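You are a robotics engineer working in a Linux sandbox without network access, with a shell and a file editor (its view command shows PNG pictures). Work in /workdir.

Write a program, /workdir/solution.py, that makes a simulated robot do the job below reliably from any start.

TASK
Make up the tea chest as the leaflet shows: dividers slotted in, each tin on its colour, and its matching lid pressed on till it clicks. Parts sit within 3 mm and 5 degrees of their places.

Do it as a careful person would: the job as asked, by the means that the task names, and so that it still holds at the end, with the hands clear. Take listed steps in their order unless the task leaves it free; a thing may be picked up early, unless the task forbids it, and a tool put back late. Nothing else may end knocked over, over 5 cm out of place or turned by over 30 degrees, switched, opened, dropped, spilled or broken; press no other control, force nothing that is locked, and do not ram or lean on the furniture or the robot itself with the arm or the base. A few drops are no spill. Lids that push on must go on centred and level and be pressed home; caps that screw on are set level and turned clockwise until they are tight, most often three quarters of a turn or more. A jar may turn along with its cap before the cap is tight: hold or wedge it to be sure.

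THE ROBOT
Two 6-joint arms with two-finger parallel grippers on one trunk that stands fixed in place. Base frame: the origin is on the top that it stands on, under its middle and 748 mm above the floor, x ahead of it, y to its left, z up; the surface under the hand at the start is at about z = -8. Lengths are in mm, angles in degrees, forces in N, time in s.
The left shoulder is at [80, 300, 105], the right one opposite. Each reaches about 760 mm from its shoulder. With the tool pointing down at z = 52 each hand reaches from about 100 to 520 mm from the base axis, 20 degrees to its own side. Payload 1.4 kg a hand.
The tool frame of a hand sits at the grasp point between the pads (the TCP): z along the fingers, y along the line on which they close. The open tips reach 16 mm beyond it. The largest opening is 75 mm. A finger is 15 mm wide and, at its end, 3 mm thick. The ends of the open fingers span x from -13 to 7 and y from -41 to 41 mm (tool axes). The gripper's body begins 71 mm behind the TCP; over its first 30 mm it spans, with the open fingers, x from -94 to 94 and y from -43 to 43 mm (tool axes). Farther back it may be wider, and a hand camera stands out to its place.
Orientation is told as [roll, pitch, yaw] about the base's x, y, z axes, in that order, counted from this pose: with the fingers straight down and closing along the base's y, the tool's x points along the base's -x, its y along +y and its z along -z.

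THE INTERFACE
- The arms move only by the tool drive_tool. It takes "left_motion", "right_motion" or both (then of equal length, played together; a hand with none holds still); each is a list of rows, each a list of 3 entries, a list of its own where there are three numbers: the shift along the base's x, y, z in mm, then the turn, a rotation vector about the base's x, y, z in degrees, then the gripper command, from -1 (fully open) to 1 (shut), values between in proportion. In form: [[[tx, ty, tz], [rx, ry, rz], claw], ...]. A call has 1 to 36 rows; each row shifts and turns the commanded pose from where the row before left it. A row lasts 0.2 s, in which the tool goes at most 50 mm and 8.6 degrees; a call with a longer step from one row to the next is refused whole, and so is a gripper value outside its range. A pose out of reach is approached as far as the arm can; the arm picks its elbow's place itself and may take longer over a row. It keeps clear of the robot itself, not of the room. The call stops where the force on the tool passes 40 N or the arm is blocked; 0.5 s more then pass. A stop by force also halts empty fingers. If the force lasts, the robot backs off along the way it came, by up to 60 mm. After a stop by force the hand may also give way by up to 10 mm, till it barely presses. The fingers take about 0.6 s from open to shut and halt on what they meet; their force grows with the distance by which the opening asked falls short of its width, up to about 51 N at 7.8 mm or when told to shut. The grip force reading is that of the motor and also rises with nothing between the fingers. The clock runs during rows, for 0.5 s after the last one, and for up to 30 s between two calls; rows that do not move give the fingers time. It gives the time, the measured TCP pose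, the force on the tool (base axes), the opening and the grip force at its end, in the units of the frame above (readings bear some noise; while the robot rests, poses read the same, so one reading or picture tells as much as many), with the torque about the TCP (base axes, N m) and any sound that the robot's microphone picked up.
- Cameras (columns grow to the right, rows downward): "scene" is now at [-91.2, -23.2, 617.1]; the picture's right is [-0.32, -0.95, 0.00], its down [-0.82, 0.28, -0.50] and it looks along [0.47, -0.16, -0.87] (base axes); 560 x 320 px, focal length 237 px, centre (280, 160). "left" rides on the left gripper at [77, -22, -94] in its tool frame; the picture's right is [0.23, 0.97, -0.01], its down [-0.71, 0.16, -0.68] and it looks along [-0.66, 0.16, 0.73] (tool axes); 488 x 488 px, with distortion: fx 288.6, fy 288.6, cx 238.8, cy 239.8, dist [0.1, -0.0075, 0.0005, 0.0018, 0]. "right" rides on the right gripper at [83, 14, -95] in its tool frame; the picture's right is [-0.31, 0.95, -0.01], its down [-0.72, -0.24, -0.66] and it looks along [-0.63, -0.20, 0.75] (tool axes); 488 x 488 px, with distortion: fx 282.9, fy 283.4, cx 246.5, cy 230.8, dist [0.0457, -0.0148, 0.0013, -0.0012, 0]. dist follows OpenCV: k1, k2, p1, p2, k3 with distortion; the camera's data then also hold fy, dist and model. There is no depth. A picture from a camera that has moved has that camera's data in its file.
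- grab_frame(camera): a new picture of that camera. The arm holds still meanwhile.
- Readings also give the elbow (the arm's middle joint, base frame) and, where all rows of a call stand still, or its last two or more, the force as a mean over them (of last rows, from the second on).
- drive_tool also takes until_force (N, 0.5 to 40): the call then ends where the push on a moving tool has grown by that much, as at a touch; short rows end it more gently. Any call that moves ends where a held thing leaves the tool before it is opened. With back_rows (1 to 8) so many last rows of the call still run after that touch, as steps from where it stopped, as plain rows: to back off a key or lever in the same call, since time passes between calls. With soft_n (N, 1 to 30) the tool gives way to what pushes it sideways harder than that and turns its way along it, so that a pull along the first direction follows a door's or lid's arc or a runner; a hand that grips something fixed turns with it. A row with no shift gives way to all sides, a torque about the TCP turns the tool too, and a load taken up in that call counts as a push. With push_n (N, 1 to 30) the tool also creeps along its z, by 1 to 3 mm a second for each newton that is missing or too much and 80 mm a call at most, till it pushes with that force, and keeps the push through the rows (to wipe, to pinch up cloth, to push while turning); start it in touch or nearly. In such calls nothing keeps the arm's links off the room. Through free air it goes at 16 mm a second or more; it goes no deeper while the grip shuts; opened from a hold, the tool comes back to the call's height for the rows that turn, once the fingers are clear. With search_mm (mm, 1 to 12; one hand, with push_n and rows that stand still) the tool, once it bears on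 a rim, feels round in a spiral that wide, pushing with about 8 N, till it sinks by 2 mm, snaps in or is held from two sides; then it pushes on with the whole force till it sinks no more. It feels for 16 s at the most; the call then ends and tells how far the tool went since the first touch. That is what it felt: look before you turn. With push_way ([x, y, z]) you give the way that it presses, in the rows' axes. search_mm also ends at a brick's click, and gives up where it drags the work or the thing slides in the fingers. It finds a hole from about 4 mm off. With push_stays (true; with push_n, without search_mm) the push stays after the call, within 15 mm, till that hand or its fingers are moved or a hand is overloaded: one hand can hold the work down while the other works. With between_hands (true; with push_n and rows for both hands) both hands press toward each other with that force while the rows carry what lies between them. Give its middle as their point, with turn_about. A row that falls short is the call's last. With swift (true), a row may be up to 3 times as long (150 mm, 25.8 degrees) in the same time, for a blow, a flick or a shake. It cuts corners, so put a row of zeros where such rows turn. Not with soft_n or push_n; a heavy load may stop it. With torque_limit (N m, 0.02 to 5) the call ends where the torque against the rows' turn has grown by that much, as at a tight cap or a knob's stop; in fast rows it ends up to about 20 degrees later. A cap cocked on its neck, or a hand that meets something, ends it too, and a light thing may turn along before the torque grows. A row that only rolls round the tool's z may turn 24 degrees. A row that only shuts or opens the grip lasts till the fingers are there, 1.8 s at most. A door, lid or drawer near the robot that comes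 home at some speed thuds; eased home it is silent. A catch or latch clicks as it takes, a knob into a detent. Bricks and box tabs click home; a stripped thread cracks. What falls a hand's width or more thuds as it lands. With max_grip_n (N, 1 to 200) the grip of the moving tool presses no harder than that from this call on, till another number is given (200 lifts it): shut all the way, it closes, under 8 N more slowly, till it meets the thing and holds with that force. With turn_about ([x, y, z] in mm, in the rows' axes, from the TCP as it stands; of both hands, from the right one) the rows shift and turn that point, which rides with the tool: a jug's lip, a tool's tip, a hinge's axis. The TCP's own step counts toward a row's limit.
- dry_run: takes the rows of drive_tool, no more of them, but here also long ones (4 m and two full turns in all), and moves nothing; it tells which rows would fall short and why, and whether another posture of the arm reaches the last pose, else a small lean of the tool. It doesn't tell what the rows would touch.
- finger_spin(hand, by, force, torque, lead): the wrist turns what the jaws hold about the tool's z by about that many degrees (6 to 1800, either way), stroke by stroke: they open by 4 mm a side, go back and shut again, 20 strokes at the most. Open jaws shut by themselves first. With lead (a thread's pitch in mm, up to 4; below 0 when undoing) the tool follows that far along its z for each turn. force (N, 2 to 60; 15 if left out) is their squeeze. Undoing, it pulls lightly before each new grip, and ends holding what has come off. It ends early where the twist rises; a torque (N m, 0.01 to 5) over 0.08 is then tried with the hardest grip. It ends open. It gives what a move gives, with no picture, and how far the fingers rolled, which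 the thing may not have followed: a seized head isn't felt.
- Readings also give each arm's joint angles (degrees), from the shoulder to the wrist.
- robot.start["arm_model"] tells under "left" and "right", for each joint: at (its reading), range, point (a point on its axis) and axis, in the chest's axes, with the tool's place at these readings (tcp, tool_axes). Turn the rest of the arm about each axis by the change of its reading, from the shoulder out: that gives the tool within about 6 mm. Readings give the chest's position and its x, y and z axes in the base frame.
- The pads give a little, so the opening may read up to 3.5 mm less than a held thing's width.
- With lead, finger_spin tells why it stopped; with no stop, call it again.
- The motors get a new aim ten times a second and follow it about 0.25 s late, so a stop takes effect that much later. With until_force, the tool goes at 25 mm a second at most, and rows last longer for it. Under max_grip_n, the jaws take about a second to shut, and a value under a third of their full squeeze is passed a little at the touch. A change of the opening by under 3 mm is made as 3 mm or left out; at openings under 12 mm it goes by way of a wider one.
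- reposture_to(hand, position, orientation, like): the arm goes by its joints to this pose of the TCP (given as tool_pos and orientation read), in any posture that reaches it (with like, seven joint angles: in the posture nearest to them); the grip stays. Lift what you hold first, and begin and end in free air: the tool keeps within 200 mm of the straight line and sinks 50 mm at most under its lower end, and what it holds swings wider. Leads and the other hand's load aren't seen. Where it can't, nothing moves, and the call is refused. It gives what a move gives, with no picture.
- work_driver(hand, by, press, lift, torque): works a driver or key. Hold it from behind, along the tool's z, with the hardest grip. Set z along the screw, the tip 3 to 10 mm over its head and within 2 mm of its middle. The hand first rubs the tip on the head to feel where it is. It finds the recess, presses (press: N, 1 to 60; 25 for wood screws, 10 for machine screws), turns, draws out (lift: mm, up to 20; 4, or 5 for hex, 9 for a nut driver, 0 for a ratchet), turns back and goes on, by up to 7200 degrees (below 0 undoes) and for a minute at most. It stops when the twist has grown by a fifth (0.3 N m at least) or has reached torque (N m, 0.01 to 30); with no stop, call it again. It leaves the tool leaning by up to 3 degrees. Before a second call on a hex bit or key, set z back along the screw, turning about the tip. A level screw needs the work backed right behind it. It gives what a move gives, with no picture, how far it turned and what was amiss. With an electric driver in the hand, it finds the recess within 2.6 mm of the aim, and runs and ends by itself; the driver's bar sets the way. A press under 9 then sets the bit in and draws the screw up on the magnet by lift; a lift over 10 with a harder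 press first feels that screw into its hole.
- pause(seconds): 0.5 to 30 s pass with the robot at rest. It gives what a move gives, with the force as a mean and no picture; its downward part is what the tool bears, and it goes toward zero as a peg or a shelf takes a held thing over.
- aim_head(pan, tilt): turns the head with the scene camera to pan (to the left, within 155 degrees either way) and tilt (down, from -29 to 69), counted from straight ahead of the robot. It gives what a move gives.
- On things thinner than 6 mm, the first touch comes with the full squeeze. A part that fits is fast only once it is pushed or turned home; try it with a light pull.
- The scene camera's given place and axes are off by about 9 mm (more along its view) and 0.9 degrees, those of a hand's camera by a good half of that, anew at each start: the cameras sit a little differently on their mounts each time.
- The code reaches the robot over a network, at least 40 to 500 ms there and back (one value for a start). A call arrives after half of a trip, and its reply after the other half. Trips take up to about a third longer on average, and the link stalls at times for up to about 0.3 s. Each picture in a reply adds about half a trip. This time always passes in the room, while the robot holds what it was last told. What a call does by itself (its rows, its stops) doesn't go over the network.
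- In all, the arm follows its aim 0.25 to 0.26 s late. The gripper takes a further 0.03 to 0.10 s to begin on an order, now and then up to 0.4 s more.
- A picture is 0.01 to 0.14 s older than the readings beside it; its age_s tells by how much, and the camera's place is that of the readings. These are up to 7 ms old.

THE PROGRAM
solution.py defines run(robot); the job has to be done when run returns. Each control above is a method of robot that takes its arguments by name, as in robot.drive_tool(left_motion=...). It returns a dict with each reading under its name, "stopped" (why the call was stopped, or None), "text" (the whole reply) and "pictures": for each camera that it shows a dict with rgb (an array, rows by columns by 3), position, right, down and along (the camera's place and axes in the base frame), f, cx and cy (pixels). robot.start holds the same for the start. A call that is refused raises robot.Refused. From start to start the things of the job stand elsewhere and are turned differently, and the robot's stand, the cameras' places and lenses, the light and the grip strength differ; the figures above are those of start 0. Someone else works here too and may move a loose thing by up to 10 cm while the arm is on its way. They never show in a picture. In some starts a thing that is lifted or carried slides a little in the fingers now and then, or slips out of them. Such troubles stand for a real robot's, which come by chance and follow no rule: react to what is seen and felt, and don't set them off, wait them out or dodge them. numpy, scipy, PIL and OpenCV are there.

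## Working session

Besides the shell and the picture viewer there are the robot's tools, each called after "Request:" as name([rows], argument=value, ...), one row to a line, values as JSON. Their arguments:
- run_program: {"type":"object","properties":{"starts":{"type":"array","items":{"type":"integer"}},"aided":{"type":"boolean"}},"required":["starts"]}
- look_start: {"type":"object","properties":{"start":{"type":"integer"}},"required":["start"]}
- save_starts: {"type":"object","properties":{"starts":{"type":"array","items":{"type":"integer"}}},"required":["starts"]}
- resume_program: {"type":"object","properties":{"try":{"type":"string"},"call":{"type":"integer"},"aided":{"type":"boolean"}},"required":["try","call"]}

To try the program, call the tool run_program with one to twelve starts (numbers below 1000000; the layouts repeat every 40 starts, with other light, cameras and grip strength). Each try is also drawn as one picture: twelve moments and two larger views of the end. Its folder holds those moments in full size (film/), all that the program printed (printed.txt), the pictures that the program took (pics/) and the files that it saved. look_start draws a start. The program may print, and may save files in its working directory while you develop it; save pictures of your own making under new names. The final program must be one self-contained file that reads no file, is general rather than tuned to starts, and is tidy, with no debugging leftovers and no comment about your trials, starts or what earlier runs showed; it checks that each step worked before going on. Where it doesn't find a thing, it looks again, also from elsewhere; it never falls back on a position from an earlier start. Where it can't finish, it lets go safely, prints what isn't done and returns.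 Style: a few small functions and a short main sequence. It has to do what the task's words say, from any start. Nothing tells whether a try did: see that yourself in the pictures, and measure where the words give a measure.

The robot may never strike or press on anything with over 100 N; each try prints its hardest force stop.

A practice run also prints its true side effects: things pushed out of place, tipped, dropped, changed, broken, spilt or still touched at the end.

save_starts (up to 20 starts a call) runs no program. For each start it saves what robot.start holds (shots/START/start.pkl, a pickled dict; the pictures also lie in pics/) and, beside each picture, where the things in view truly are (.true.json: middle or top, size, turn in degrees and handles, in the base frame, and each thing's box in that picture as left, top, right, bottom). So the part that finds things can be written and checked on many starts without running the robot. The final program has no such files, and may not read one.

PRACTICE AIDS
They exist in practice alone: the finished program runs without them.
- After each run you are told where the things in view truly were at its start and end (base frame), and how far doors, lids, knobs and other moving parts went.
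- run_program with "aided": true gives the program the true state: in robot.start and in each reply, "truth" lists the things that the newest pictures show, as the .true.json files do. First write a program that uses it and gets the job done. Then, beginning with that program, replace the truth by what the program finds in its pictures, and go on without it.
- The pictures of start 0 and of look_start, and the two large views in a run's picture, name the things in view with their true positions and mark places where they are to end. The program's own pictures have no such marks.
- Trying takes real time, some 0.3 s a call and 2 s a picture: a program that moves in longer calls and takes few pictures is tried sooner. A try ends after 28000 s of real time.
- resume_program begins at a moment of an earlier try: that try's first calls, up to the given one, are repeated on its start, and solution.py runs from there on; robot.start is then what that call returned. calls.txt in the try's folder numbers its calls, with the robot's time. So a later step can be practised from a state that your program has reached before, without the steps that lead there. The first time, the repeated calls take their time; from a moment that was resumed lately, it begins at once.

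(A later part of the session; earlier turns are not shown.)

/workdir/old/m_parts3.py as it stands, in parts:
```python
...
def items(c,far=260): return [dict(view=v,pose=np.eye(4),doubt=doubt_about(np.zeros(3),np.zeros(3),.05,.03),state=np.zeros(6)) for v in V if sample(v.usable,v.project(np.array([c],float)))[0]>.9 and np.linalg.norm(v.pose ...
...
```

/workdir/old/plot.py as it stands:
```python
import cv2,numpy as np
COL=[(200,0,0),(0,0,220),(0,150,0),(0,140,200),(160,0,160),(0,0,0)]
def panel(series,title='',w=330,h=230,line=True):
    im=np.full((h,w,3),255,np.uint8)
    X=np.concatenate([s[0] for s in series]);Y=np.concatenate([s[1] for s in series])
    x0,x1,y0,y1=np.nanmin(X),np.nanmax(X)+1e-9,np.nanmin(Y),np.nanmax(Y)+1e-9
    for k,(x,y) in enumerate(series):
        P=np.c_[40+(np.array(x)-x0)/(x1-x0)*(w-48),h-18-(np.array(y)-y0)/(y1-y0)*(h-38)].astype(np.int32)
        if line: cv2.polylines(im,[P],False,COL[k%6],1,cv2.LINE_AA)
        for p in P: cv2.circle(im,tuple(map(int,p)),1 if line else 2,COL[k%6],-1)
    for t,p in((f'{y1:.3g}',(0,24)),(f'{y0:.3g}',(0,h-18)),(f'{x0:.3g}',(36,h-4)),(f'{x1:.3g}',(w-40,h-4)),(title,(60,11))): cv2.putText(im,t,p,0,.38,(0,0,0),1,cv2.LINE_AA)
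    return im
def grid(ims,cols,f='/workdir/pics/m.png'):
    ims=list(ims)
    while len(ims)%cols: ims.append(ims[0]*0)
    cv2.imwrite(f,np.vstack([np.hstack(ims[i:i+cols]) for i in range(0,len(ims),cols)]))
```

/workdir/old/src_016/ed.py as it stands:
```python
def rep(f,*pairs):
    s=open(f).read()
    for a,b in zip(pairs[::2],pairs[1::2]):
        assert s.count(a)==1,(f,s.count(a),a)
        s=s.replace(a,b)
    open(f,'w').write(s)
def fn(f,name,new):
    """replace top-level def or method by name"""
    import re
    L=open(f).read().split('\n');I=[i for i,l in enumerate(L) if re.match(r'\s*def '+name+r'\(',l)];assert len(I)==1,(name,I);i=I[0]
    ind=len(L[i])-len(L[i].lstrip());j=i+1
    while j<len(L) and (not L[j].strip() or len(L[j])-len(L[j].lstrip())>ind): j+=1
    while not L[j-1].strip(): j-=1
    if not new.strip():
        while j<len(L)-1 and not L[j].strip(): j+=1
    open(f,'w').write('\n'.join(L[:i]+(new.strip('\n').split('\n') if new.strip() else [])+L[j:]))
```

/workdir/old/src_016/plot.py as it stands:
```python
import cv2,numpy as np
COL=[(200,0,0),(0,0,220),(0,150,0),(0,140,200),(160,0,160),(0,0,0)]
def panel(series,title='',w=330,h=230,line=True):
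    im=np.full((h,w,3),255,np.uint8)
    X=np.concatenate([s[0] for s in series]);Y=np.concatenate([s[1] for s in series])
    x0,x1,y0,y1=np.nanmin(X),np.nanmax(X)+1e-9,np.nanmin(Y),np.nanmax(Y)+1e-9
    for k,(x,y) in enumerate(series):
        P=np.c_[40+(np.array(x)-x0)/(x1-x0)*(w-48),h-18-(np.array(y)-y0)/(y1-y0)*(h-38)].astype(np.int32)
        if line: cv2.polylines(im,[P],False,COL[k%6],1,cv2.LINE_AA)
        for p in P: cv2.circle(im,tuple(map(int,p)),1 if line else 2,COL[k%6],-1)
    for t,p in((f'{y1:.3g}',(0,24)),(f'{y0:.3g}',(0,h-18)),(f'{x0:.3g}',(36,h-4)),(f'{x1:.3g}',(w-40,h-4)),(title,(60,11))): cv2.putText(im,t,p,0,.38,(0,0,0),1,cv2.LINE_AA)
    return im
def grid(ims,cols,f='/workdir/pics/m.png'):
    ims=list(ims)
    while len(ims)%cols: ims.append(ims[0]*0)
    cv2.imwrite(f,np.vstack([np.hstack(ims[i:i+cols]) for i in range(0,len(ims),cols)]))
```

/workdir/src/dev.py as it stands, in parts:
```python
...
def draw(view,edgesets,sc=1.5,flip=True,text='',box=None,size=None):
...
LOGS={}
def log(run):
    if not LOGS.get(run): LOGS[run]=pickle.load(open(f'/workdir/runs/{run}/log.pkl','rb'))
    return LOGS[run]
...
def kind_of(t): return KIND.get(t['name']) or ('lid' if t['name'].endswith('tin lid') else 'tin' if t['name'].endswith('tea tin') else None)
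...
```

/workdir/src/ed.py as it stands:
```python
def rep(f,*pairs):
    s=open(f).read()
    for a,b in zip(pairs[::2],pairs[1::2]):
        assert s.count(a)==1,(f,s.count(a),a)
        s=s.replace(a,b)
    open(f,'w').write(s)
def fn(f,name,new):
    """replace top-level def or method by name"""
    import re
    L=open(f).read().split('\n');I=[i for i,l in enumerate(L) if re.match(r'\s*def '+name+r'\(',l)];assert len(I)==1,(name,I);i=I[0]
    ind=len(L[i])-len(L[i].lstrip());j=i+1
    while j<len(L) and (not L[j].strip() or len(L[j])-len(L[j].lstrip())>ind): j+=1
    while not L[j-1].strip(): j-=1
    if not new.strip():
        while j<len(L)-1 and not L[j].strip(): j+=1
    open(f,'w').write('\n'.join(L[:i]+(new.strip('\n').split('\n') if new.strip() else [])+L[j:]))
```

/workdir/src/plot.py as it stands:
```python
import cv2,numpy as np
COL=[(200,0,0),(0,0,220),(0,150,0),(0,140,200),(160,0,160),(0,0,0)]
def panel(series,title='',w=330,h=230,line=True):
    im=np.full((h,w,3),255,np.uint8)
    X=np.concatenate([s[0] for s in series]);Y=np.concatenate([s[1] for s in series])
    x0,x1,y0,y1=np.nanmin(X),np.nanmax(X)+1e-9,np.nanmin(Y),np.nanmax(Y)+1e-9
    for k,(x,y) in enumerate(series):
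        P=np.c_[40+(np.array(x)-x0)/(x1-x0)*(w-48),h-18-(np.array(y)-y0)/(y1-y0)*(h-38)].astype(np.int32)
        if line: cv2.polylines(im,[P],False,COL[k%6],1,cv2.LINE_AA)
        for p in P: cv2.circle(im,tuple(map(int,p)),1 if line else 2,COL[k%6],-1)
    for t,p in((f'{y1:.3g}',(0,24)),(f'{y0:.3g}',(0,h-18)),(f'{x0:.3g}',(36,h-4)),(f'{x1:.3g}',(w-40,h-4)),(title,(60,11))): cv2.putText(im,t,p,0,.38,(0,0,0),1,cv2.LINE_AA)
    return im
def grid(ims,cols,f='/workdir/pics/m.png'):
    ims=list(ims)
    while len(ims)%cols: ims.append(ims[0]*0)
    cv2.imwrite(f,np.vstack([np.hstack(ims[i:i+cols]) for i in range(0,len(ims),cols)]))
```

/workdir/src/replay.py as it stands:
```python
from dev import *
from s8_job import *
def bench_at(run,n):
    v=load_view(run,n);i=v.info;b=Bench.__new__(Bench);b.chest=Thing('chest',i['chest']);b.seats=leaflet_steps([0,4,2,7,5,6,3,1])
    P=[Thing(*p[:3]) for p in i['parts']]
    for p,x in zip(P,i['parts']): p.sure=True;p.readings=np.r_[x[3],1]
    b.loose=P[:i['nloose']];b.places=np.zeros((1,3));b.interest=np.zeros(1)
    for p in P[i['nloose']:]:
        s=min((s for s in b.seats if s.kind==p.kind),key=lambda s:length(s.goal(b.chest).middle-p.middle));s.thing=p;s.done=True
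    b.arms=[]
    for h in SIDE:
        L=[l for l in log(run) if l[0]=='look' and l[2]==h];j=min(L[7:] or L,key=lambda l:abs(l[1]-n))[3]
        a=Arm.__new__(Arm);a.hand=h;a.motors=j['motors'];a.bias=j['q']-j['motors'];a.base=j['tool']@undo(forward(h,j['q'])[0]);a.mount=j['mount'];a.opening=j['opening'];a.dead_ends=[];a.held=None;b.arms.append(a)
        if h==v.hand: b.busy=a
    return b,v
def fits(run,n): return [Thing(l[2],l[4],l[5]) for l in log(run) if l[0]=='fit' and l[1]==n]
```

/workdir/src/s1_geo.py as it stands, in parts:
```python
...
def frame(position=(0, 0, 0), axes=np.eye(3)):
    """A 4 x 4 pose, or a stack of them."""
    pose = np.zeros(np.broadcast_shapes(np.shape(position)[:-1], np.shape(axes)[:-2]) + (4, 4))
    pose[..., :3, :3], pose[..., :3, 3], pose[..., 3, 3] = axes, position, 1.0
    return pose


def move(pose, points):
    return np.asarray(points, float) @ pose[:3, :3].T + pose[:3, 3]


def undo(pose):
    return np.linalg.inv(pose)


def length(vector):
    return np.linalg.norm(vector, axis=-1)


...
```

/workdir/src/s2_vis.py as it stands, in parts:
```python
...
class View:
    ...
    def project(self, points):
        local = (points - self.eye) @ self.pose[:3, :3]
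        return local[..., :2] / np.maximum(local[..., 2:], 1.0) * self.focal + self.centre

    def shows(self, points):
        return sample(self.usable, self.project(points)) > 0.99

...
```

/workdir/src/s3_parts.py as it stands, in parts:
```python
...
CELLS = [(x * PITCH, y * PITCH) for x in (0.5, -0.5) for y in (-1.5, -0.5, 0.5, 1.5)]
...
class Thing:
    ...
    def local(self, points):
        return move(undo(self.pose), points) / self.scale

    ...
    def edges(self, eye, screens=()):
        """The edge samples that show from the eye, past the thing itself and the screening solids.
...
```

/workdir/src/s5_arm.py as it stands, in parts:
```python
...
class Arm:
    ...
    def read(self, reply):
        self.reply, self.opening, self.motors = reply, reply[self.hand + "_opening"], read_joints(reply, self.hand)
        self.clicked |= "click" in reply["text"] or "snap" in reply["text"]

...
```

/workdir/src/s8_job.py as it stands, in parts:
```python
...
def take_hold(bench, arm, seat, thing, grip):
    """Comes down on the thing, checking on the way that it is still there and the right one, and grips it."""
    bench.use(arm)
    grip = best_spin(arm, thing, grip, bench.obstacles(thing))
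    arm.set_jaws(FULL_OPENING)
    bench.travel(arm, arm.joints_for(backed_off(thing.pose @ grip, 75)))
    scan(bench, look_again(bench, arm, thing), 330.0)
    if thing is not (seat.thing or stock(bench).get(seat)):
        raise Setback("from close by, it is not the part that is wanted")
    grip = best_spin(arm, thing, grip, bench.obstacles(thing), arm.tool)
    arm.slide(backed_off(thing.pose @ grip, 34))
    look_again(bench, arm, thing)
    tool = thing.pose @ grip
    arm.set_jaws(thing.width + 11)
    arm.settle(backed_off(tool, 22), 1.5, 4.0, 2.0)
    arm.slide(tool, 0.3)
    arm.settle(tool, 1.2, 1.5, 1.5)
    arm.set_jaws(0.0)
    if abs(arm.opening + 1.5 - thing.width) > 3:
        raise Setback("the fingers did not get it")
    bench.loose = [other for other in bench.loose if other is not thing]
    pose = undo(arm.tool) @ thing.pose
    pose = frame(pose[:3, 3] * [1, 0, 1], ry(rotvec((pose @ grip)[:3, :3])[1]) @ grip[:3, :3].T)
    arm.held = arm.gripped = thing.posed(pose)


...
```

Request:
run_program(starts=[10,11,12,13,14,15,16,17,18,19,20,22], aided=true)

```text
start 10: the program ran to its end; ended at 2768 s after 1532 calls; force stops 0; side effects: none; picture: runs/018_start10/film.png
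truly, at the start (base frame, mm): long divider middle [264.0, 94.0, 24.0], turned 90.0 degrees; short divider middle [234.0, 232.0, 24.0], turned 91.0 degrees; short divider middle [231.0, 96.0, 24.0], turned 94.0 degrees; short divider middle [202.0, -52.0, 24.0], turned 93.0 degrees; black tea tin middle [387.0, 297.0, 34.0], turned 50.0 degrees; yellow tea tin middle [505.0, 504.0, 23.0], turned -48.0 degrees; blue tea tin middle [457.0, 250.0, 34.0], turned -139.0 degrees; red tea tin middle [267.0, 337.0, 34.0], turned -145.0 degrees; orange tea tin middle [447.0, 425.0, 34.0], turned -39.0 degrees; white tea tin middle [300.0, 289.0, 34.0], turned 74.0 degrees; purple tea tin middle [372.0, 499.0, 23.0], turned 13.0 degrees; black tin lid middle [294.0, -139.0, 12.0], turned -72.0 degrees; yellow tin lid middle [303.0, -249.0, 12.0], turned 175.0 degrees; blue tin lid middle [254.0, -272.0, 12.0], turned 81.0 degrees; red tin lid middle [362.0, -170.0, 12.0], turned -79.0 degrees; orange tin lid middle [238.0, -356.0, 1.0], turned -133.0 degrees
truly, at the end (base frame, mm): long divider middle [378.0, 94.0, 30.0], turned 90.0 degrees; short divider middle [378.0, 94.0, 30.0], turned 180.0 degrees; short divider middle [378.0, 150.0, 30.0], turned 180.0 degrees; short divider middle [378.0, 37.0, 30.0], turned -180.0 degrees; black tea tin middle [407.0, 179.0, 39.0], turned 10.0 degrees; yellow tea tin middle [406.0, 122.0, 39.0], turned -75.0 degrees; blue tea tin middle [405.0, 66.0, 39.0], turned 177.0 degrees; red tea tin middle [405.0, 9.0, 39.0], turned -178.0 degrees; orange tea tin middle [348.0, 179.0, 39.0], turned -98.0 degrees; green tea tin middle [349.0, 123.0, 39.0], turned 15.0 degrees; white tea tin middle [348.0, 65.0, 39.0], turned 31.0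 degrees; purple tea tin middle [348.0, 9.0, 39.0], turned -72.0 degrees; black tin lid middle [407.0, 179.0, 66.0], turned -44.0 degrees; yellow tin lid middle [406.0, 122.0, 66.0], turned -166.0 degrees; blue tin lid middle [405.0, 66.0, 66.0], turned 74.0 degrees; red tin lid middle [405.0, 9.0, 66.0], turned -68.0 degrees
Setback in <lambda>: a pose was out of reach
Not done: []
calls 1532 pics 323 real 3515 cpu 145 clock 2767.8 setbacks 3

start 11: the program ran to its end; ended at 2280 s after 1362 calls; force stops 0; side effects: none; picture: runs/018_start11/film.png
truly, at the start (base frame, mm): long divider middle [278.0, 59.0, 22.0], turned 81.0 degrees; short divider middle [252.0, 207.0, 22.0], turned 81.0 degrees; short divider middle [230.0, 67.0, 22.0], turned 81.0 degrees; short divider middle [208.0, -73.0, 22.0], turned 81.0 degrees; black tea tin middle [278.0, 396.0, 31.0], turned 155.0 degrees; blue tea tin middle [257.0, 304.0, 31.0], turned 26.0 degrees; red tea tin middle [364.0, 213.0, 31.0], turned -135.0 degrees; orange tea tin middle [329.0, 339.0, 31.0], turned -89.0 degrees; green tea tin middle [385.0, 394.0, 31.0], turned 4.0 degrees; white tea tin middle [477.0, 254.0, 31.0], turned -63.0 degrees; purple tea tin middle [519.0, 332.0, 31.0], turned -174.0 degrees; black tin lid middle [198.0, -377.0, -2.0], turned 125.0 degrees; yellow tin lid middle [289.0, -265.0, 9.0], turned -167.0 degrees; blue tin lid middle [180.0, -270.0, 9.0], turned 154.0 degrees; red tin lid middle [451.0, -256.0, 9.0], turned -140.0 degrees; orange tin lid middle [324.0, -111.0, 9.0], turned 7.0 degrees
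truly, at the end (base frame, mm): long divider middle [395.0, 41.0, 28.0], turned 81.0 degrees; short divider middle [405.0, 99.0, 28.0], turned 171.0 degrees; short divider middle [395.0, 41.0, 28.0], turned 171.0 degrees; short divider middle [386.0, -17.0, 28.0], turned -9.0 degrees; black tea tin middle [437.0, 123.0, 37.0], turned 87.0 degrees; yellow tea tin middle [428.0, 65.0, 37.0], turned -137.0 degrees; blue tea tin middle [419.0, 7.0, 37.0], turned -47.0 degrees; red tea tin middle [411.0, -50.0, 37.0], turned -157.0 degrees; orange tea tin middle [379.0, 133.0, 37.0], turned -144.0 degrees; green tea tin middle [370.0, 75.0, 37.0], turned -65.0 degrees; white tea tin middle [361.0, 17.0, 37.0], turned -112.0 degrees; purple tea tin middle [352.0, -42.0, 37.0], turned 124.0 degrees; black tin lid middle [437.0, 123.0, 64.0], turned -84.0 degrees; yellow tin lid middle [428.0, 65.0, 64.0], turned -117.0 degrees; blue tin lid middle [419.0, 7.0, 64.0], turned -20.0 degrees; red tin lid middle [411.0, -50.0, 64.0], turned -120.0 degrees
Not done: []
calls 1362 pics 280 real 2878 cpu 119 clock 2279.7 setbacks 0

start 12: the program ran to its end; ended at 3303 s after 1752 calls; force stops 0; side effects: wj lid is still touched; picture: runs/018_start12/film.png
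truly, at the start (base frame, mm): long divider middle [302.0, 106.0, 26.0], turned -107.0 degrees; short divider middle [251.0, 240.0, 26.0], turned 88.0 degrees; short divider middle [246.0, 96.0, 26.0], turned 88.0 degrees; short divider middle [240.0, -48.0, 26.0], turned 88.0 degrees; black tea tin middle [311.0, 272.0, 36.0], turned 162.0 degrees; yellow tea tin middle [456.0, 522.0, 17.0], turned 177.0 degrees; red tea tin middle [555.0, 494.0, 25.0], turned 32.0 degrees; orange tea tin middle [375.0, 281.0, 36.0], turned 62.0 degrees; green tea tin middle [481.0, 265.0, 36.0], turned -148.0 degrees; white tea tin middle [537.0, 404.0, 36.0], turned 54.0 degrees; black tin lid middle [417.0, -378.0, 2.0], turned -61.0 degrees; yellow tin lid middle [309.0, -150.0, 13.0], turned -58.0 degrees; blue tin lid middle [481.0, -165.0, 13.0], turned 65.0 degrees; red tin lid middle [202.0, -203.0, 13.0], turned 89.0 degrees; orange tin lid middle [209.0, -324.0, 2.0], turned 7.0 degrees; green tin lid middle [426.0, -106.0, 13.0], turned -63.0 degrees
truly, at the end (base frame, mm): long divider middle [416.0, 89.0, 32.0], turned -92.0 degrees; short divider middle [419.0, 149.0, 32.0], turned 178.0 degrees; short divider middle [416.0, 89.0, 32.0], turned 178.0 degrees; short divider middle [413.0, 29.0, 32.0], turned 178.0 degrees; black tea tin middle [448.0, 177.0, 42.0], turned 128.0 degrees; yellow tea tin middle [447.0, 117.0, 42.0], turned 21.0 degrees; blue tea tin middle [444.0, 57.0, 42.0], turned -47.0 degrees; red tea tin middle [438.0, -7.0, 57.0], turned -9.0 degrees; orange tea tin middle [388.0, 180.0, 42.0], turned 21.0 degrees; green tea tin middle [387.0, 120.0, 42.0], turned -168.0 degrees; white tea tin middle [385.0, 59.0, 42.0], turned -11.0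 degrees; purple tea tin middle [381.0, 0.0, 42.0], turned -96.0 degrees; black tin lid middle [448.0, 177.0, 70.0], turned 31.0 degrees; yellow tin lid middle [447.0, 117.0, 70.0], turned -25.0 degrees; blue tin lid middle [444.0, 57.0, 70.0], turned 102.0 degrees; orange tin lid middle [115.0, -65.0, 8.0], turned 110.0 degrees
['run:1828', 'run:1734', 'fill:1712', 'fetch:1641', 'set_down:1473', 'settle:908', 'slide:881', 'glide:876', 'follow:865', 'send:853', 'f:1753'] TimeoutError()
calls 1752 pics 373 real 4081 cpu 198 clock 3300.2 setbacks 6

start 13: the program ran to its end; ended at 1974 s after 1362 calls; force stops 0; side effects: none; picture: runs/018_start13/film.png
truly, at the start (base frame, mm): long divider middle [289.0, -22.0, 29.0], turned 91.0 degrees; short divider middle [238.0, 116.0, 29.0], turned 91.0 degrees; short divider middle [241.0, -23.0, 29.0], turned 91.0 degrees; short divider middle [257.0, -163.0, 29.0], turned 93.0 degrees; black tea tin middle [393.0, 161.0, 39.0], turned -7.0 degrees; yellow tea tin middle [401.0, 278.0, 39.0], turned 15.0 degrees; blue tea tin middle [455.0, 150.0, 39.0], turned -79.0 degrees; red tea tin middle [253.0, 382.0, 28.0], turned -39.0 degrees; orange tea tin middle [460.0, 220.0, 39.0], turned 70.0 degrees; green tea tin middle [168.0, 226.0, 28.0], turned 155.0 degrees; white tea tin middle [196.0, 59.0, 39.0], turned -11.0 degrees; purple tea tin middle [396.0, 380.0, 28.0], turned -173.0 degrees; black tin lid middle [207.0, -473.0, 6.0], turned -171.0 degrees; yellow tin lid middle [442.0, -195.0, 16.0], turned 6.0 degrees; blue tin lid middle [463.0, -476.0, 6.0], turned 10.0 degrees; red tin lid middle [526.0, -265.0, 13.0], turned -91.0 degrees
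truly, at the end (base frame, mm): long divider middle [404.0, -19.0, 35.0], turned 91.0 degrees; short divider middle [403.0, 38.0, 35.0], turned -179.0 degrees; short divider middle [404.0, -19.0, 35.0], turned 1.0 degrees; short divider middle [405.0, -76.0, 35.0], turned 1.0 degrees; black tea tin middle [430.0, 67.0, 45.0], turned -26.0 degrees; yellow tea tin middle [431.0, 10.0, 45.0], turned -24.0 degrees; blue tea tin middle [433.0, -48.0, 45.0], turned -111.0 degrees; orange tea tin middle [373.0, 65.0, 45.0], turned 42.0 degrees; green tea tin middle [373.0, 9.0, 45.0], turned 107.0 degrees; white tea tin middle [375.0, -49.0, 45.0], turned -32.0 degrees; purple tea tin middle [377.0, -106.0, 45.0], turned 140.0 degrees; blue tin lid middle [433.0, -48.0, 71.0], turned 70.0 degrees; orange tin lid middle [373.0, 65.0, 71.0], turned -168.0 degrees
Not done: []
calls 1362 pics 286 real 2586 cpu 101 clock 1974.2 setbacks 0

start 14: the program ran to its end; ended at 2341 s after 1515 calls; force stops 0; side effects: none; picture: runs/018_start14/film.png
truly, at the start (base frame, mm): long divider middle [295.0, 152.0, 25.0], turned 90.0 degrees; short divider middle [270.0, 323.0, 25.0], turned 81.0 degrees; short divider middle [247.0, 183.0, 25.0], turned 81.0 degrees; short divider middle [222.0, 26.0, 25.0], turned 81.0 degrees; black tea tin middle [282.0, 511.0, 35.0], turned 107.0 degrees; yellow tea tin middle [440.0, 428.0, 35.0], turned -62.0 degrees; blue tea tin middle [379.0, 397.0, 35.0], turned 32.0 degrees; red tea tin middle [280.0, 428.0, 35.0], turned 120.0 degrees; orange tea tin middle [526.0, 386.0, 35.0], turned 72.0 degrees; green tea tin middle [565.0, 477.0, 35.0], turned -119.0 degrees; white tea tin middle [490.0, 502.0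, 35.0], turned -73.0 degrees; purple tea tin middle [407.0, 537.0, 35.0], turned 46.0 degrees; black tin lid middle [224.0, -255.0, 1.0], turned -94.0 degrees; yellow tin lid middle [450.0, -115.0, 12.0], turned -85.0 degrees; blue tin lid middle [148.0, -204.0, 7.0], turned -128.0 degrees; red tin lid middle [257.0, -173.0, 12.0], turned 157.0 degrees
truly, at the end (base frame, mm): long divider middle [413.0, 156.0, 31.0], turned -99.0 degrees; short divider middle [422.0, 214.0, 31.0], turned -9.0 degrees; short divider middle [413.0, 155.0, 31.0], turned 171.0 degrees; short divider middle [404.0, 98.0, 31.0], turned 171.0 degrees; black tea tin middle [454.0, 239.0, 41.0], turned 23.0 degrees; yellow tea tin middle [445.0, 179.0, 41.0], turned -131.0 degrees; blue tea tin middle [437.0, 123.0, 41.0], turned -38.0 degrees; red tea tin middle [428.0, 65.0, 41.0], turned 42.0 degrees; orange tea tin middle [397.0, 247.0, 41.0], turned 22.0 degrees; green tea tin middle [387.0, 189.0, 41.0], turned 173.0 degrees; white tea tin middle [378.0, 132.0, 41.0], turned -152.0 degrees; purple tea tin middle [370.0, 72.0, 41.0], turned -43.0 degrees; yellow tin lid middle [445.0, 179.0, 68.0], turned 2.0 degrees; blue tin lid middle [437.0, 123.0, 68.0], turned -41.0 degrees; red tin lid middle [428.0, 65.0, 68.0], turned 178.0 degrees; orange tin lid middle [397.0, 247.0, 68.0], turned 3.0 degrees
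Not done: ['black lid']
calls 1515 pics 297 real 3111 cpu 112 clock 2341.2 setbacks 7

start 15: the program ran to its end; ended at 2387 s after 1419 calls; force stops 0; side effects: none; picture: runs/018_start15/film.png
truly, at the start (base frame, mm): long divider middle [304.0, -26.0, 22.0], turned 85.0 degrees; short divider middle [269.0, 114.0, 22.0], turned 85.0 degrees; short divider middle [257.0, -22.0, 22.0], turned 85.0 degrees; short divider middle [245.0, -159.0, 22.0], turned 85.0 degrees; black tea tin middle [180.0, 88.0, 13.0], turned 86.0 degrees; yellow tea tin middle [174.0, 190.0, 13.0], turned -88.0 degrees; blue tea tin middle [345.0, 209.0, 32.0], turned -74.0 degrees; red tea tin middle [268.0, 312.0, 32.0], turned 20.0 degrees; orange tea tin middle [427.0, 160.0, 32.0], turned 25.0 degrees; green tea tin middle [461.0, 232.0, 32.0], turned -6.0 degrees; white tea tin middle [453.0, 311.0, 32.0], turned 78.0 degrees; purple tea tin middle [364.0, 383.0, 13.0], turned 177.0 degrees; yellow tin lid middle [196.0, -236.0, 9.0], turned -125.0 degrees; red tin lid middle [188.0, -347.0, 9.0], turned -94.0 degrees; orange tin lid middle [472.0, -274.0, 9.0], turned -165.0 degrees; green tin lid middle [201.0, -64.0, 7.0], turned 155.0 degrees
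truly, at the end (base frame, mm): long divider middle [416.0, -35.0, 28.0], turned 85.0 degrees; short divider middle [421.0, 21.0, 28.0], turned 175.0 degrees; short divider middle [416.0, -35.0, 28.0], turned -5.0 degrees; short divider middle [411.0, -92.0, 28.0], turned -5.0 degrees; black tea tin middle [451.0, 46.0, 37.0], turned -138.0 degrees; yellow tea tin middle [446.0, -11.0, 37.0], turned -23.0 degrees; blue tea tin middle [441.0, -66.0, 37.0], turned -87.0 degrees; red tea tin middle [436.0, -122.0, 37.0], turned 1.0 degrees; orange tea tin middle [396.0, 52.0, 37.0], turned -3.0 degrees; green tea tin middle [391.0, -4.0, 37.0], turned -55.0 degrees; white tea tin middle [385.0, -62.0, 37.0], turned 30.0 degrees; purple tea tin middle [380.0, -118.0, 37.0], turned 118.0 degrees; white tin lid middle [385.0, -62.0, 63.0], turned -167.0 degrees; purple tin lid middle [380.0, -118.0, 63.0], turned -76.0 degrees
Not done: []
calls 1419 pics 286 real 2982 cpu 119 clock 2386.8 setbacks 2

start 16: the program ran to its end; ended at 2788 s after 1806 calls; force stops 0; side effects: none; picture: runs/018_start16/film.png
truly, at the start (base frame, mm): long divider middle [283.0, 58.0, 25.0], turned -116.0 degrees; short divider middle [262.0, 202.0, 25.0], turned 79.0 degrees; short divider middle [236.0, 67.0, 25.0], turned 79.0 degrees; short divider middle [210.0, -69.0, 25.0], turned 79.0 degrees; black tea tin middle [404.0, 257.0, 35.0], turned 6.0 degrees; blue tea tin middle [365.0, 379.0, 35.0], turned -164.0 degrees; red tea tin middle [462.0, 337.0, 35.0], turned -46.0 degrees; orange tea tin middle [312.0, 412.0, 35.0], turned 26.0 degrees; green tea tin middle [319.0, 228.0, 35.0], turned 49.0 degrees; white tea tin middle [511.0, 264.0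, 35.0], turned 95.0 degrees; purple tea tin middle [284.0, 301.0, 35.0], turned 88.0 degrees; black tin lid middle [363.0, -116.0, 13.0], turned 68.0 degrees; yellow tin lid middle [317.0, -259.0, 13.0], turned 98.0 degrees; blue tin lid middle [285.0, -409.0, 2.0], turned 73.0 degrees; red tin lid middle [236.0, -256.0, 13.0], turned -56.0 degrees; orange tin lid middle [360.0, -206.0, 13.0], turned -147.0 degrees
truly, at the end (base frame, mm): long divider middle [396.0, 36.0, 31.0], turned -101.0 degrees; short divider middle [407.0, 92.0, 31.0], turned 169.0 degrees; short divider middle [395.0, 36.0, 31.0], turned 169.0 degrees; short divider middle [385.0, -20.0, 31.0], turned 169.0 degrees; black tea tin middle [440.0, 114.0, 41.0], turned -54.0 degrees; yellow tea tin middle [429.0, 57.0, 41.0], turned 67.0 degrees; blue tea tin middle [417.0, 2.0, 41.0], turned 136.0 degrees; red tea tin middle [409.0, -52.0, 41.0], turned -101.0 degrees; orange tea tin middle [383.0, 126.0, 41.0], turned -38.0 degrees; green tea tin middle [372.0, 70.0, 41.0], turned 27.0 degrees; white tea tin middle [362.0, 14.0, 41.0], turned 50.0 degrees; purple tea tin middle [351.0, -43.0, 41.0], turned 34.0 degrees; black tin lid middle [440.0, 114.0, 67.0], turned 98.0 degrees; yellow tin lid middle [429.0, 57.0, 67.0], turned 132.0 degrees; blue tin lid middle [417.0, 2.0, 67.0], turned 127.0 degrees; red tin lid middle [409.0, -52.0, 67.0], turned -9.0 degrees
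Not done: []
calls 1806 pics 362 real 3677 cpu 123 clock 2788.2 setbacks 1

start 17: the program ran to its end; ended at 2057 s after 1134 calls; force stops 0; side effects: none; picture: runs/018_start17/film.png
truly, at the start (base frame, mm): long divider middle [284.0, 28.0, 25.0], turned 88.0 degrees; short divider middle [238.0, 174.0, 25.0], turned 121.0 degrees; short divider middle [234.0, 29.0, 25.0], turned 88.0 degrees; short divider middle [230.0, -115.0, 25.0], turned 88.0 degrees; black tea tin middle [416.0, 406.0, 35.0], turned 161.0 degrees; yellow tea tin middle [333.0, 292.0, 35.0], turned -80.0 degrees; blue tea tin middle [391.0, 313.0, 35.0], turned -65.0 degrees; red tea tin middle [198.0, 270.0, 35.0], turned -15.0 degrees; orange tea tin middle [496.0, 393.0, 35.0], turned 6.0 degrees; green tea tin middle [146.0, 146.0, 15.0], turned 82.0 degrees; white tea tin middle [221.0, 342.0, 35.0], turned 51.0 degrees; purple tea tin middle [433.0, 208.0, 35.0], turned -56.0 degrees; yellow tin lid middle [409.0, -189.0, 11.0], turned -64.0 degrees; blue tin lid middle [320.0, -233.0, 11.0], turned 108.0 degrees; red tin lid middle [393.0, -304.0, 11.0], turned -123.0 degrees; orange tin lid middle [189.0, -199.0, 11.0], turned 34.0 degrees
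truly, at the end (base frame, mm): long divider middle [405.0, 25.0, 31.0], turned 88.0 degrees; short divider middle [407.0, 84.0, 31.0], turned 178.0 degrees; short divider middle [404.0, 24.0, 31.0], turned 178.0 degrees; short divider middle [403.0, -35.0, 31.0], turned -2.0 degrees; black tea tin middle [437.0, 113.0, 41.0], turned 106.0 degrees; yellow tea tin middle [434.0, 54.0, 41.0], turned -115.0 degrees; blue tea tin middle [434.0, -7.0, 41.0], turned -112.0 degrees; red tea tin middle [431.0, -68.0, 41.0], turned -85.0 degrees; orange tea tin middle [377.0, 116.0, 41.0], turned -45.0 degrees; green tea tin middle [375.0, 56.0, 41.0], turned 101.0 degrees; white tea tin middle [373.0, -5.0, 41.0], turned 25.0 degrees; purple tea tin middle [370.0, -66.0, 41.0], turned -91.0 degrees; black tin lid middle [437.0, 113.0, 68.0], turned 123.0 degrees; yellow tin lid middle [434.0, 54.0, 68.0], turned -39.0 degrees; blue tin lid middle [434.0, -7.0, 68.0], turned 122.0 degrees; red tin lid middle [431.0, -68.0, 68.0], turned -89.0 degrees
Not done: []
calls 1134 pics 251 real 2554 cpu 101 clock 2057.0 setbacks 0

start 18: the program ran to its end; ended at 2996 s after 1569 calls; force stops 0; side effects: none; picture: runs/018_start18/film.png
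truly, at the start (base frame, mm): long divider middle [304.0, 90.0, 21.0], turned 93.0 degrees; short divider middle [249.0, 227.0, 21.0], turned 93.0 degrees; short divider middle [256.0, 88.0, 21.0], turned -87.0 degrees; short divider middle [263.0, -52.0, 21.0], turned 93.0 degrees; black tea tin middle [362.0, 355.0, 31.0], turned 148.0 degrees; yellow tea tin middle [360.0, 267.0, 31.0], turned -103.0 degrees; blue tea tin middle [448.0, 273.0, 31.0], turned -163.0 degrees; red tea tin middle [324.0, 518.0, 12.0], turned -178.0 degrees; orange tea tin middle [211.0, 400.0, 31.0], turned 164.0 degrees; green tea tin middle [143.0, 330.0, 12.0], turned 97.0 degrees; white tea tin middle [449.0, 379.0, 31.0], turned 52.0 degrees; purple tea tin middle [463.0, 501.0, 24.0], turned 82.0 degrees; black tin lid middle [470.0, -210.0, 8.0], turned -142.0 degrees; yellow tin lid middle [367.0, -139.0, 8.0], turned 116.0 degrees; blue tin lid middle [293.0, -351.0, -3.0], turned 85.0 degrees; red tin lid middle [510.0, -163.0, 8.0], turned -111.0 degrees
truly, at the end (base frame, mm): long divider middle [420.0, 96.0, 27.0], turned 93.0 degrees; short divider middle [417.0, 154.0, 27.0], turned -177.0 degrees; short divider middle [420.0, 96.0, 27.0], turned 3.0 degrees; short divider middle [422.0, 38.0, 27.0], turned -177.0 degrees; black tea tin middle [444.0, 183.0, 36.0], turned 132.0 degrees; yellow tea tin middle [447.0, 127.0, 36.0], turned -140.0 degrees; blue tea tin middle [448.0, 68.0, 36.0], turned 166.0 degrees; red tea tin middle [453.0, 12.0, 36.0], turned 100.0 degrees; orange tea tin middle [387.0, 182.0, 36.0], turned -71.0 degrees; white tea tin middle [391.0, 66.0, 36.0], turned -33.0 degrees; black tin lid middle [444.0, 183.0, 63.0], turned -5.0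 degrees; yellow tin lid middle [447.0, 127.0, 63.0], turned 95.0 degrees; blue tin lid middle [448.0, 68.0, 63.0], turned 123.0 degrees; red tin lid middle [453.0, 12.0, 63.0], turned -90.0 degrees; orange tin lid middle [387.0, 182.0, 63.0], turned -103.0 degrees; green tin lid middle [214.0, -165.0, 6.0], turned 94.0 degrees
Not done: ['purple tin', 'green tin', 'purple lid', 'green lid']
calls 1569 pics 345 real 3522 cpu 242 clock 2995.5 setbacks 12

start 19: the program ran to its end; ended at 2132 s after 1266 calls; force stops 0; side effects: none; picture: runs/018_start19/film.png
truly, at the start (base frame, mm): long divider middle [354.0, 195.0, 26.0], turned 59.0 degrees; short divider middle [387.0, 345.0, 26.0], turned 59.0 degrees; short divider middle [311.0, 221.0, 26.0], turned 59.0 degrees; short divider middle [236.0, 97.0, 26.0], turned 59.0 degrees; black tea tin middle [496.0, 539.0, 36.0], turned -121.0 degrees; blue tea tin middle [403.0, 427.0, 36.0], turned 112.0 degrees; red tea tin middle [737.0, 406.0, 36.0], turned 107.0 degrees; orange tea tin middle [505.0, 313.0, 36.0], turned -93.0 degrees; green tea tin middle [577.0, 253.0, 36.0], turned -168.0 degrees; white tea tin middle [623.0, 341.0, 36.0], turned -95.0 degrees; purple tea tin middle [687.0, 330.0, 36.0], turned -125.0 degrees; black tin lid middle [277.0, 3.0, 12.0], turned -46.0 degrees; yellow tin lid middle [142.0, -125.0, 12.0], turned -30.0 degrees; blue tin lid middle [268.0, -267.0, 1.0], turned -19.0 degrees; red tin lid middle [335.0, -146.0, 12.0], turned -21.0 degrees; orange tin lid middle [159.0, -216.0, 1.0], turned -7.0 degrees
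truly, at the end (base frame, mm): long divider middle [457.0, 132.0, 32.0], turned -121.0 degrees; short divider middle [489.0, 183.0, 32.0], turned -31.0 degrees; short divider middle [457.0, 132.0, 32.0], turned -31.0 degrees; black tea tin middle [527.0, 196.0, 42.0], turned 172.0 degrees; yellow tea tin middle [498.0, 142.0, 42.0], turned -31.0 degrees; blue tea tin middle [468.0, 90.0, 42.0], turned 111.0 degrees; orange tea tin middle [478.0, 224.0, 42.0], turned -132.0 degrees; green tea tin middle [448.0, 173.0, 42.0], turned 174.0 degrees; white tea tin middle [415.0, 122.0, 42.0], turned -60.0 degrees; yellow tin lid middle [498.0, 142.0, 70.0], turned 23.0 degrees; blue tin lid middle [468.0, 90.0, 70.0], turned 90.0 degrees; orange tin lid middle [478.0, 224.0, 70.0], turned 93.0 degrees; green tin lid middle [448.0, 173.0, 70.0], turned 142.0 degrees; white tin lid middle [415.0, 122.0, 70.0], turned 149.0 degrees; tea chest work board middle [410.0, 160.0, 7.0], turned -121.0 degrees
Not done: ['black tin', 'black lid']
calls 1266 pics 282 real 2615 cpu 131 clock 2131.9 setbacks 6

start 20: the program ran to its end; ended at 2367 s after 1599 calls; force stops 0; side effects: none; picture: runs/018_start20/film.png
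truly, at the start (base frame, mm): long divider middle [295.0, -140.0, 30.0], turned 101.0 degrees; short divider middle [218.0, -11.0, 30.0], turned -78.0 degrees; short divider middle [247.0, -150.0, 30.0], turned 101.0 degrees; short divider middle [275.0, -289.0, 30.0], turned 101.0 degrees; black tea tin middle [410.0, 218.0, 40.0], turned 20.0 degrees; yellow tea tin middle [254.0, 236.0, 40.0], turned 79.0 degrees; blue tea tin middle [343.0, 98.0, 40.0], turned -80.0 degrees; red tea tin middle [282.0, 60.0, 40.0], turned 112.0 degrees; orange tea tin middle [146.0, 122.0, 40.0], turned -174.0 degrees; green tea tin middle [462.0, 152.0, 40.0], turned 2.0 degrees; white tea tin middle [212.0, 79.0, 40.0], turned -49.0 degrees; purple tea tin middle [357.0, 311.0, 20.0], turned -167.0 degrees; black tin lid middle [366.0, -309.0, 16.0], turned 3.0 degrees; yellow tin lid middle [477.0, -424.0, 16.0], turned 164.0 degrees; blue tin lid middle [453.0, -559.0, 6.0], turned -71.0 degrees; red tin lid middle [461.0, -308.0, 16.0], turned 37.0 degrees
truly, at the end (base frame, mm): long divider middle [411.0, -116.0, 36.0], turned 101.0 degrees; short divider middle [399.0, -58.0, 36.0], turned -169.0 degrees; short divider middle [410.0, -116.0, 36.0], turned 11.0 degrees; short divider middle [422.0, -174.0, 36.0], turned -169.0 degrees; black tea tin middle [421.0, -23.0, 45.0], turned -37.0 degrees; yellow tea tin middle [434.0, -82.0, 45.0], turned -139.0 degrees; blue tea tin middle [445.0, -140.0, 45.0], turned -104.0 degrees; red tea tin middle [457.0, -198.0, 45.0], turned 103.0 degrees; orange tea tin middle [363.0, -36.0, 45.0], turned -147.0 degrees; green tea tin middle [375.0, -95.0, 45.0], turned -47.0 degrees; white tea tin middle [387.0, -150.0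, 45.0], turned -63.0 degrees; purple tea tin middle [398.0, -208.0, 45.0], turned 164.0 degrees; tea chest work board middle [358.0, -127.0, 11.0], turned -79.0 degrees
Not done: []
calls 1599 pics 329 real 3100 cpu 132 clock 2367.2 setbacks 3

start 22: the program ran to its end; ended at 2580 s after 1332 calls; force stops 0; side effects: none; picture: runs/018_start22/film.png
truly, at the start (base frame, mm): long divider middle [298.0, -141.0, 21.0], turned 104.0 degrees; short divider middle [220.0, -21.0, 21.0], turned 104.0 degrees; short divider middle [253.0, -152.0, 21.0], turned 104.0 degrees; short divider middle [286.0, -284.0, 21.0], turned 104.0 degrees; black tea tin middle [186.0, -53.0, 30.0], turned 18.0 degrees; yellow tea tin middle [312.0, 283.0, 20.0], turned 115.0 degrees; blue tea tin middle [327.0, 215.0, 30.0], turned -127.0 degrees; red tea tin middle [122.0, 77.0, 24.0], turned 85.0 degrees; orange tea tin middle [398.0, 85.0, 30.0], turned 4.0 degrees; green tea tin middle [187.0, 98.0, 30.0], turned 53.0 degrees; white tea tin middle [234.0, 181.0, 30.0], turned 89.0 degrees; purple tea tin middle [309.0, 61.0, 30.0], turned -111.0 degrees; black tin lid middle [401.0, -403.0, 8.0], turned 45.0 degrees; yellow tin lid middle [530.0, -308.0, 8.0], turned 112.0 degrees; blue tin lid middle [361.0, -602.0, -2.0], turned -9.0 degrees; red tin lid middle [478.0, -332.0, 8.0], turned -53.0 degrees
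truly, at the end (base frame, mm): long divider middle [407.0, -113.0, 27.0], turned 104.0 degrees; short divider middle [393.0, -59.0, 27.0], turned 14.0 degrees; short divider middle [407.0, -113.0, 27.0], turned 14.0 degrees; short divider middle [420.0, -168.0, 27.0], turned -166.0 degrees; black tea tin middle [413.0, -25.0, 36.0], turned 45.0 degrees; yellow tea tin middle [427.0, -80.0, 36.0], turned 108.0 degrees; blue tea tin middle [441.0, -134.0, 36.0], turned -158.0 degrees; red tea tin middle [455.0, -186.0, 36.0], turned 3.0 degrees; orange tea tin middle [358.0, -39.0, 36.0], turned 9.0 degrees; green tea tin middle [372.0, -93.0, 36.0], turned 31.0 degrees; white tea tin middle [386.0, -147.0, 36.0], turned 73.0 degrees; purple tea tin middle [399.0, -202.0, 36.0], turned -112.0 degrees; black tin lid middle [413.0, -25.0, 62.0], turned 99.0 degrees; red tin lid middle [455.0, -186.0, 62.0], turned -23.0 degrees; orange tin lid middle [358.0, -39.0, 62.0], turned 72.0 degrees; white tin lid middle [386.0, -147.0, 62.0], turned 52.0 degrees
Not done: []
calls 1332 pics 305 real 3181 cpu 163 clock 2579.4 setbacks 2
```

```bash
cd /workdir/src; export OMP_NUM_THREADS=1; cat > score.py <<'E'
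from dev import *
import sys,re,collections
CO=['red','blue','yellow','black','purple','white','green','orange']
for d in sorted(glob.glob(f'../runs/{sys.argv[1]}_start*'),key=lambda d:int(d.split('start')[1])):
    run=d.split('/')[-1];L=log(run);T={t['name']:t for l in L if l[0]=='truth' for t in l[1]};i=[l for l in L if l[0]=='look'][-1][3];txt=open(d+'/dbg.txt').read();s=''
    if 'tea chest' in T:
        C=frame(T['tea chest']['centre'],i['chest'][:3,:3]);E=[]
        for c,cell in zip(CO,CELLS):
            t=T.get(c+' tin lid');E.append(length(move(undo(C),t['centre'])-np.r_[cell,54.1-12.9]*i['scale']) if t else 99)
        s=str(np.sort(E)[-3:].round(1))
    sb=collections.defaultdict(list)
    for n,m in re.findall(r'p(\d+)\] SETBACK (.*)',txt): sb[' '.join(m.split()[:5])].append(int(n))
    print(run[9:],s,'plans',txt.count('PLAN'),*[f'{k}{v}' for k,v in sb.items()]);LOGS.clear()
E
python3 score.py 018
```

```text
10 [  1.7 253.8 272.3] plans 29 a pose was out of[32] it catches on the mouth[76] it is no longer where[143]
11 [  1.3 235.5 420.1] plans 27
12 [318.5 323.  539.5] plans 35 stopped in row 11 (right[91] it has not been found[99, 107, 115, 123] stopped in row 7 (left[135]
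13 [  2.7 142.4 355.6] plans 27
14 [  2.3 278.4 454.8] plans 37 there is no room for[140, 252] a pose was out of[149] it does not sit well[191, 197, 205, 213]
15 [2.3 2.6 2.7] plans 32 from close by, it is[113] stopped in row 8 (right[135]
16 [1.9 2.  2. ] plans 36 there is no room for[290]
17 [217.8 270.8 385.8] plans 27
18 [  2.4 135.8 342.6] plans 29 stopped in row 6 (left[129] stopped in row 13 (left[140] a pose was out of[175] it has not been found[183, 191, 199, 207] no grip leads to the[217, 217, 217, 217] it is no longer where[310]
19 [  1.6   1.7 322.3] plans 30 stopped in row 8 (left[96] from close by, it is[110] it has not been found[118, 126, 134, 142]
20 [  2.7 168.  280.3] plans 38 a pose was out of[95] stopped in row 7 (left[98] it is no longer where[305]
22 [  4.7 250.4 364. ] plans 30 there is no room for[74] it does not sit well[184]
```

```bash
cd /workdir/src; export OMP_NUM_THREADS=1; python3 - <<'E'
from ed import *
rep('score.py',"t=T.get(c+' tin lid');E.append(length(move(undo(C),t['centre'])-np.r_[cell,54.1-12.9]*i['scale']) if t else 99)","t=T.get(c+' tea tin');E.append(length(move(undo(C),t['centre'])[:2]-np.r_[cell]*i['scale']) if t else 99)")
E
python3 score.py 018 | cut -d'p' -f1 | tr '\n' ' '; echo; grep -h -E "stopped in|out of reach" ../runs/018_*/dbg.txt | grep -v SETBACK | cut -c1-330
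```

```text
10 [1.4 1.8 2. ]  11 [1.  1.1 1.2]  12 [1.5 1.7 6.8]  13 [2.  2.2 2.6]  14 [1.8 2.2 2.3]  15 [2.2 2.6 2.7]  16 [1.8 1.9 2. ]  17 [1.7 2.1 2.4]  18 [  2.3 321.6 497.9]  19 [1.5 1.7 4.5]  20 [2.1 2.5 2.7]  22 [1.3 1.3 3.2]  
[327s p32] call 91 drive_tool ['left hand out of reach, approached as far as the arm can: row 1 (row 1: the arm would meet the other arm; short by 9.0 mm and 4.0 degrees)']
[779s p91] call 370 drive_tool ['stopped in row 11 (right hand): the held thing left the tool; the commanded pose is now the measured one']
[1277s p135] call 546 drive_tool ['stopped in row 7 (left hand): the held thing left the tool; the commanded pose is now the measured one']
[1047s p149] call 640 drive_tool ["right hand out of reach, approached as far as the arm can: row 8 (row 8: the arm would meet the robot's body; short by 4.0 mm and 0.0 degrees)"]
[1278s p135] call 682 drive_tool ['stopped in row 8 (right hand): the held thing left the tool; the commanded pose is now the measured one']
[1036s p129] call 535 drive_tool ['stopped in row 6 (left hand): the held thing left the tool; the commanded pose is now the measured one']
[1154s p140] call 579 drive_tool ['heard: thud', 'stopped in row 13 (left hand): the held thing left the tool; the commanded pose is now the measured one']
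[1474s p175] call 752 drive_tool ['left hand out of reach, approached as far as the arm can: row 16 (row 16: the arm would meet the other arm; short by 9.0 mm and 2.0 degrees)']
[728s p96] call 401 drive_tool ['stopped in row 8 (left hand): the held thing left the tool; the commanded pose is now the measured one']
[669s p95] call 397 drive_tool ["left hand out of reach, approached as far as the arm can: row 2 (row 2: the arm would meet the robot's body; short by 6.0 mm and 0.0 degrees)"]
[698s p98] call 413 drive_tool ['stopped in row 7 (left hand): the held thing left the tool; the commanded pose is now the measured one']
```

```bash
cd /workdir/src; export OMP_NUM_THREADS=1; cat > slips.py <<'E'
from dev import *
import sys,re
for d in sorted(sum((glob.glob(f'../runs/{a}_start*') for a in sys.argv[1:]),[])):
    run=d.split('/')[-1];X=open(d+'/dbg.txt').read().split('\n')
    for k,x in enumerate(X):
        if 'SETBACK' in x and 'left the tool' in x:
            n=int(re.search(r'p(\d+)\]',x)[1]);P=[j for j in range(k) if 'PLAN' in X[j]];name=X[P[-1]].split('PLAN ')[1].split()[:2];L=log(run)
            i=[l for l in L if l[0]=='look' and l[1]==n][0][3];C=undo(i['chest'])
            seq=[y.split(']')[1].split()[0] for y in X[P[-1]+1:k-1]];seq=seq[len(seq)-seq[::-1].index('set_jaws'):]
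            T=[(l[2],t) for l in L if l[0]=='truth' for t in l[1] if t['name'].startswith(name[0]) and kind_of(t)==name[1]]
            f=lambda m,t:f"p{m} {(move(C,t['centre'])/i['scale']).round()} t{t['tilt']}"
            print(run,x.split()[0],f'p{n} pick{len(P)}',*name,x.split('stopped in ')[1][:7],len(seq),seq[-1:],'|',*[f(*a) for a in [a for a in T if a[0]<=n][-1:]],'->',*[f(*a) for a in [a for a in T if a[0]>n][:1]])
    LOGS.clear()
E
python3 slips.py 017 018
```

```text
017_start0 [968s p132 pick16 purple tin row 10  0 [] | p132 [-37. -85.  28.] t0 -> p133 [-36. -86.  28.] t0
017_start0 [1322s p179 pick24 orange tin row 6 ( 2 ['fit'] | p179 [-40.  87.  76.] t0 -> p180 [-44.  87.  42.] t57
017_start6 [909s p112 pick10 black tin row 15  2 ['fit'] | p112 [ 99. 317.  71.] t2 -> p113 [121. 127.   8.] t90
018_start12 [781s p91 pick8 red tin row 11  2 ['fit'] | p91 [ 30. -90.  72.] t0 -> p92 [ 29. -91.  40.] t53
018_start12 [1279s p135 pick10 yellow tin row 7 ( 0 [] | p135 [ 27. 413.   2.] t90 -> p136 [ 31. 423.   2.] t90
018_start15 [1280s p135 pick17 purple tin row 8 ( 0 [] | p135 [ -22. -247.   19.] t0 -> p136 [ -17. -246.   19.] t0
018_start18 [1038s p129 pick11 black tin row 6 ( 0 [] | p129 [-57. 261.  23.] t0 -> p130 [-53. 262.  23.] t0
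018_start18 [1156s p140 pick12 black tin row 13  1 ['fit'] | p140 [-55. 262.  68.] t1 -> p141 [-71. 171.  15.] t90
018_start19 [730s p96 pick11 black tin row 8 ( 0 [] | p96 [27. 86. 26.] t0 -> p97 [34. 89. 26.] t0
018_start20 [699s p98 pick10 yellow tin row 7 ( 1 ['fit'] | p98 [-86. 368.  70.] t0 -> p99 [-109.  463.    4.] t90
```

```bash
cd /workdir/src; export OMP_NUM_THREADS=1; cat > where.py <<'E'
# where.py run 'name' from to [count] : pictures that show the true thing
from replay import *
import sys
run=sys.argv[1].replace('_','_start');a,z=int(sys.argv[3]),int(sys.argv[4]);T=[(l[2],t) for l in log(run) if l[0]=='truth' for t in l[1] if t['name']==sys.argv[2]];ims=[];C=[]
for l in log(run):
    if l[0]=='look' and a<=l[1]<=z:
        t=min(T,key=lambda x:abs(x[0]-l[1]))[1];c=move(undo(l[3]['pose']),t['centre'])
        if c[2]>0 and np.abs(c[:2]/c[2]).max()<.75: C.append((length(c),l[1],t))
for d,n,t in sorted(C,key=lambda c:c[0]):
    b,v=bench_at(run,n)
    if v.shows(np.array([t['centre']]))[0] and len(ims)<int((sys.argv[5:] or [5])[0]):
        if not ims: print(t,b.chest.local(t['centre']))
        ims.append(draw(v,[o.edges(v.eye)[::3] for o in b.loose if length(o.middle-t['centre'])<90],box=(v.project(np.array(t['centre'])),283*75/d),size=300,text=f'{n} d{d:.0f}'))
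grid(ims,5)
E
python3 where.py 018_18 'purple tea tin' 15 210; grep -E "STOCK|scan" ../runs/018_start18/dbg.txt | grep -oE "^\S+ \S+|[a-z]+ [a-z]+ \[ ?4[3-9][0-9]\. +(4[6-9]|5[0-3])[0-9]\.[^']*" | grep -B1 -v '^\[' | head -20 | tr '\n' ' '
```

```text
{'name': 'purple tea tin', 'centre': [463.0, 501.0, 24.0], 'size': [42.0, 42.0, 58.0], 'yaw': 82.0, 'tilt': 16, 'foot_top_z': [-10.0, 59.0]} [ 48.86 399.95  16.18]
```

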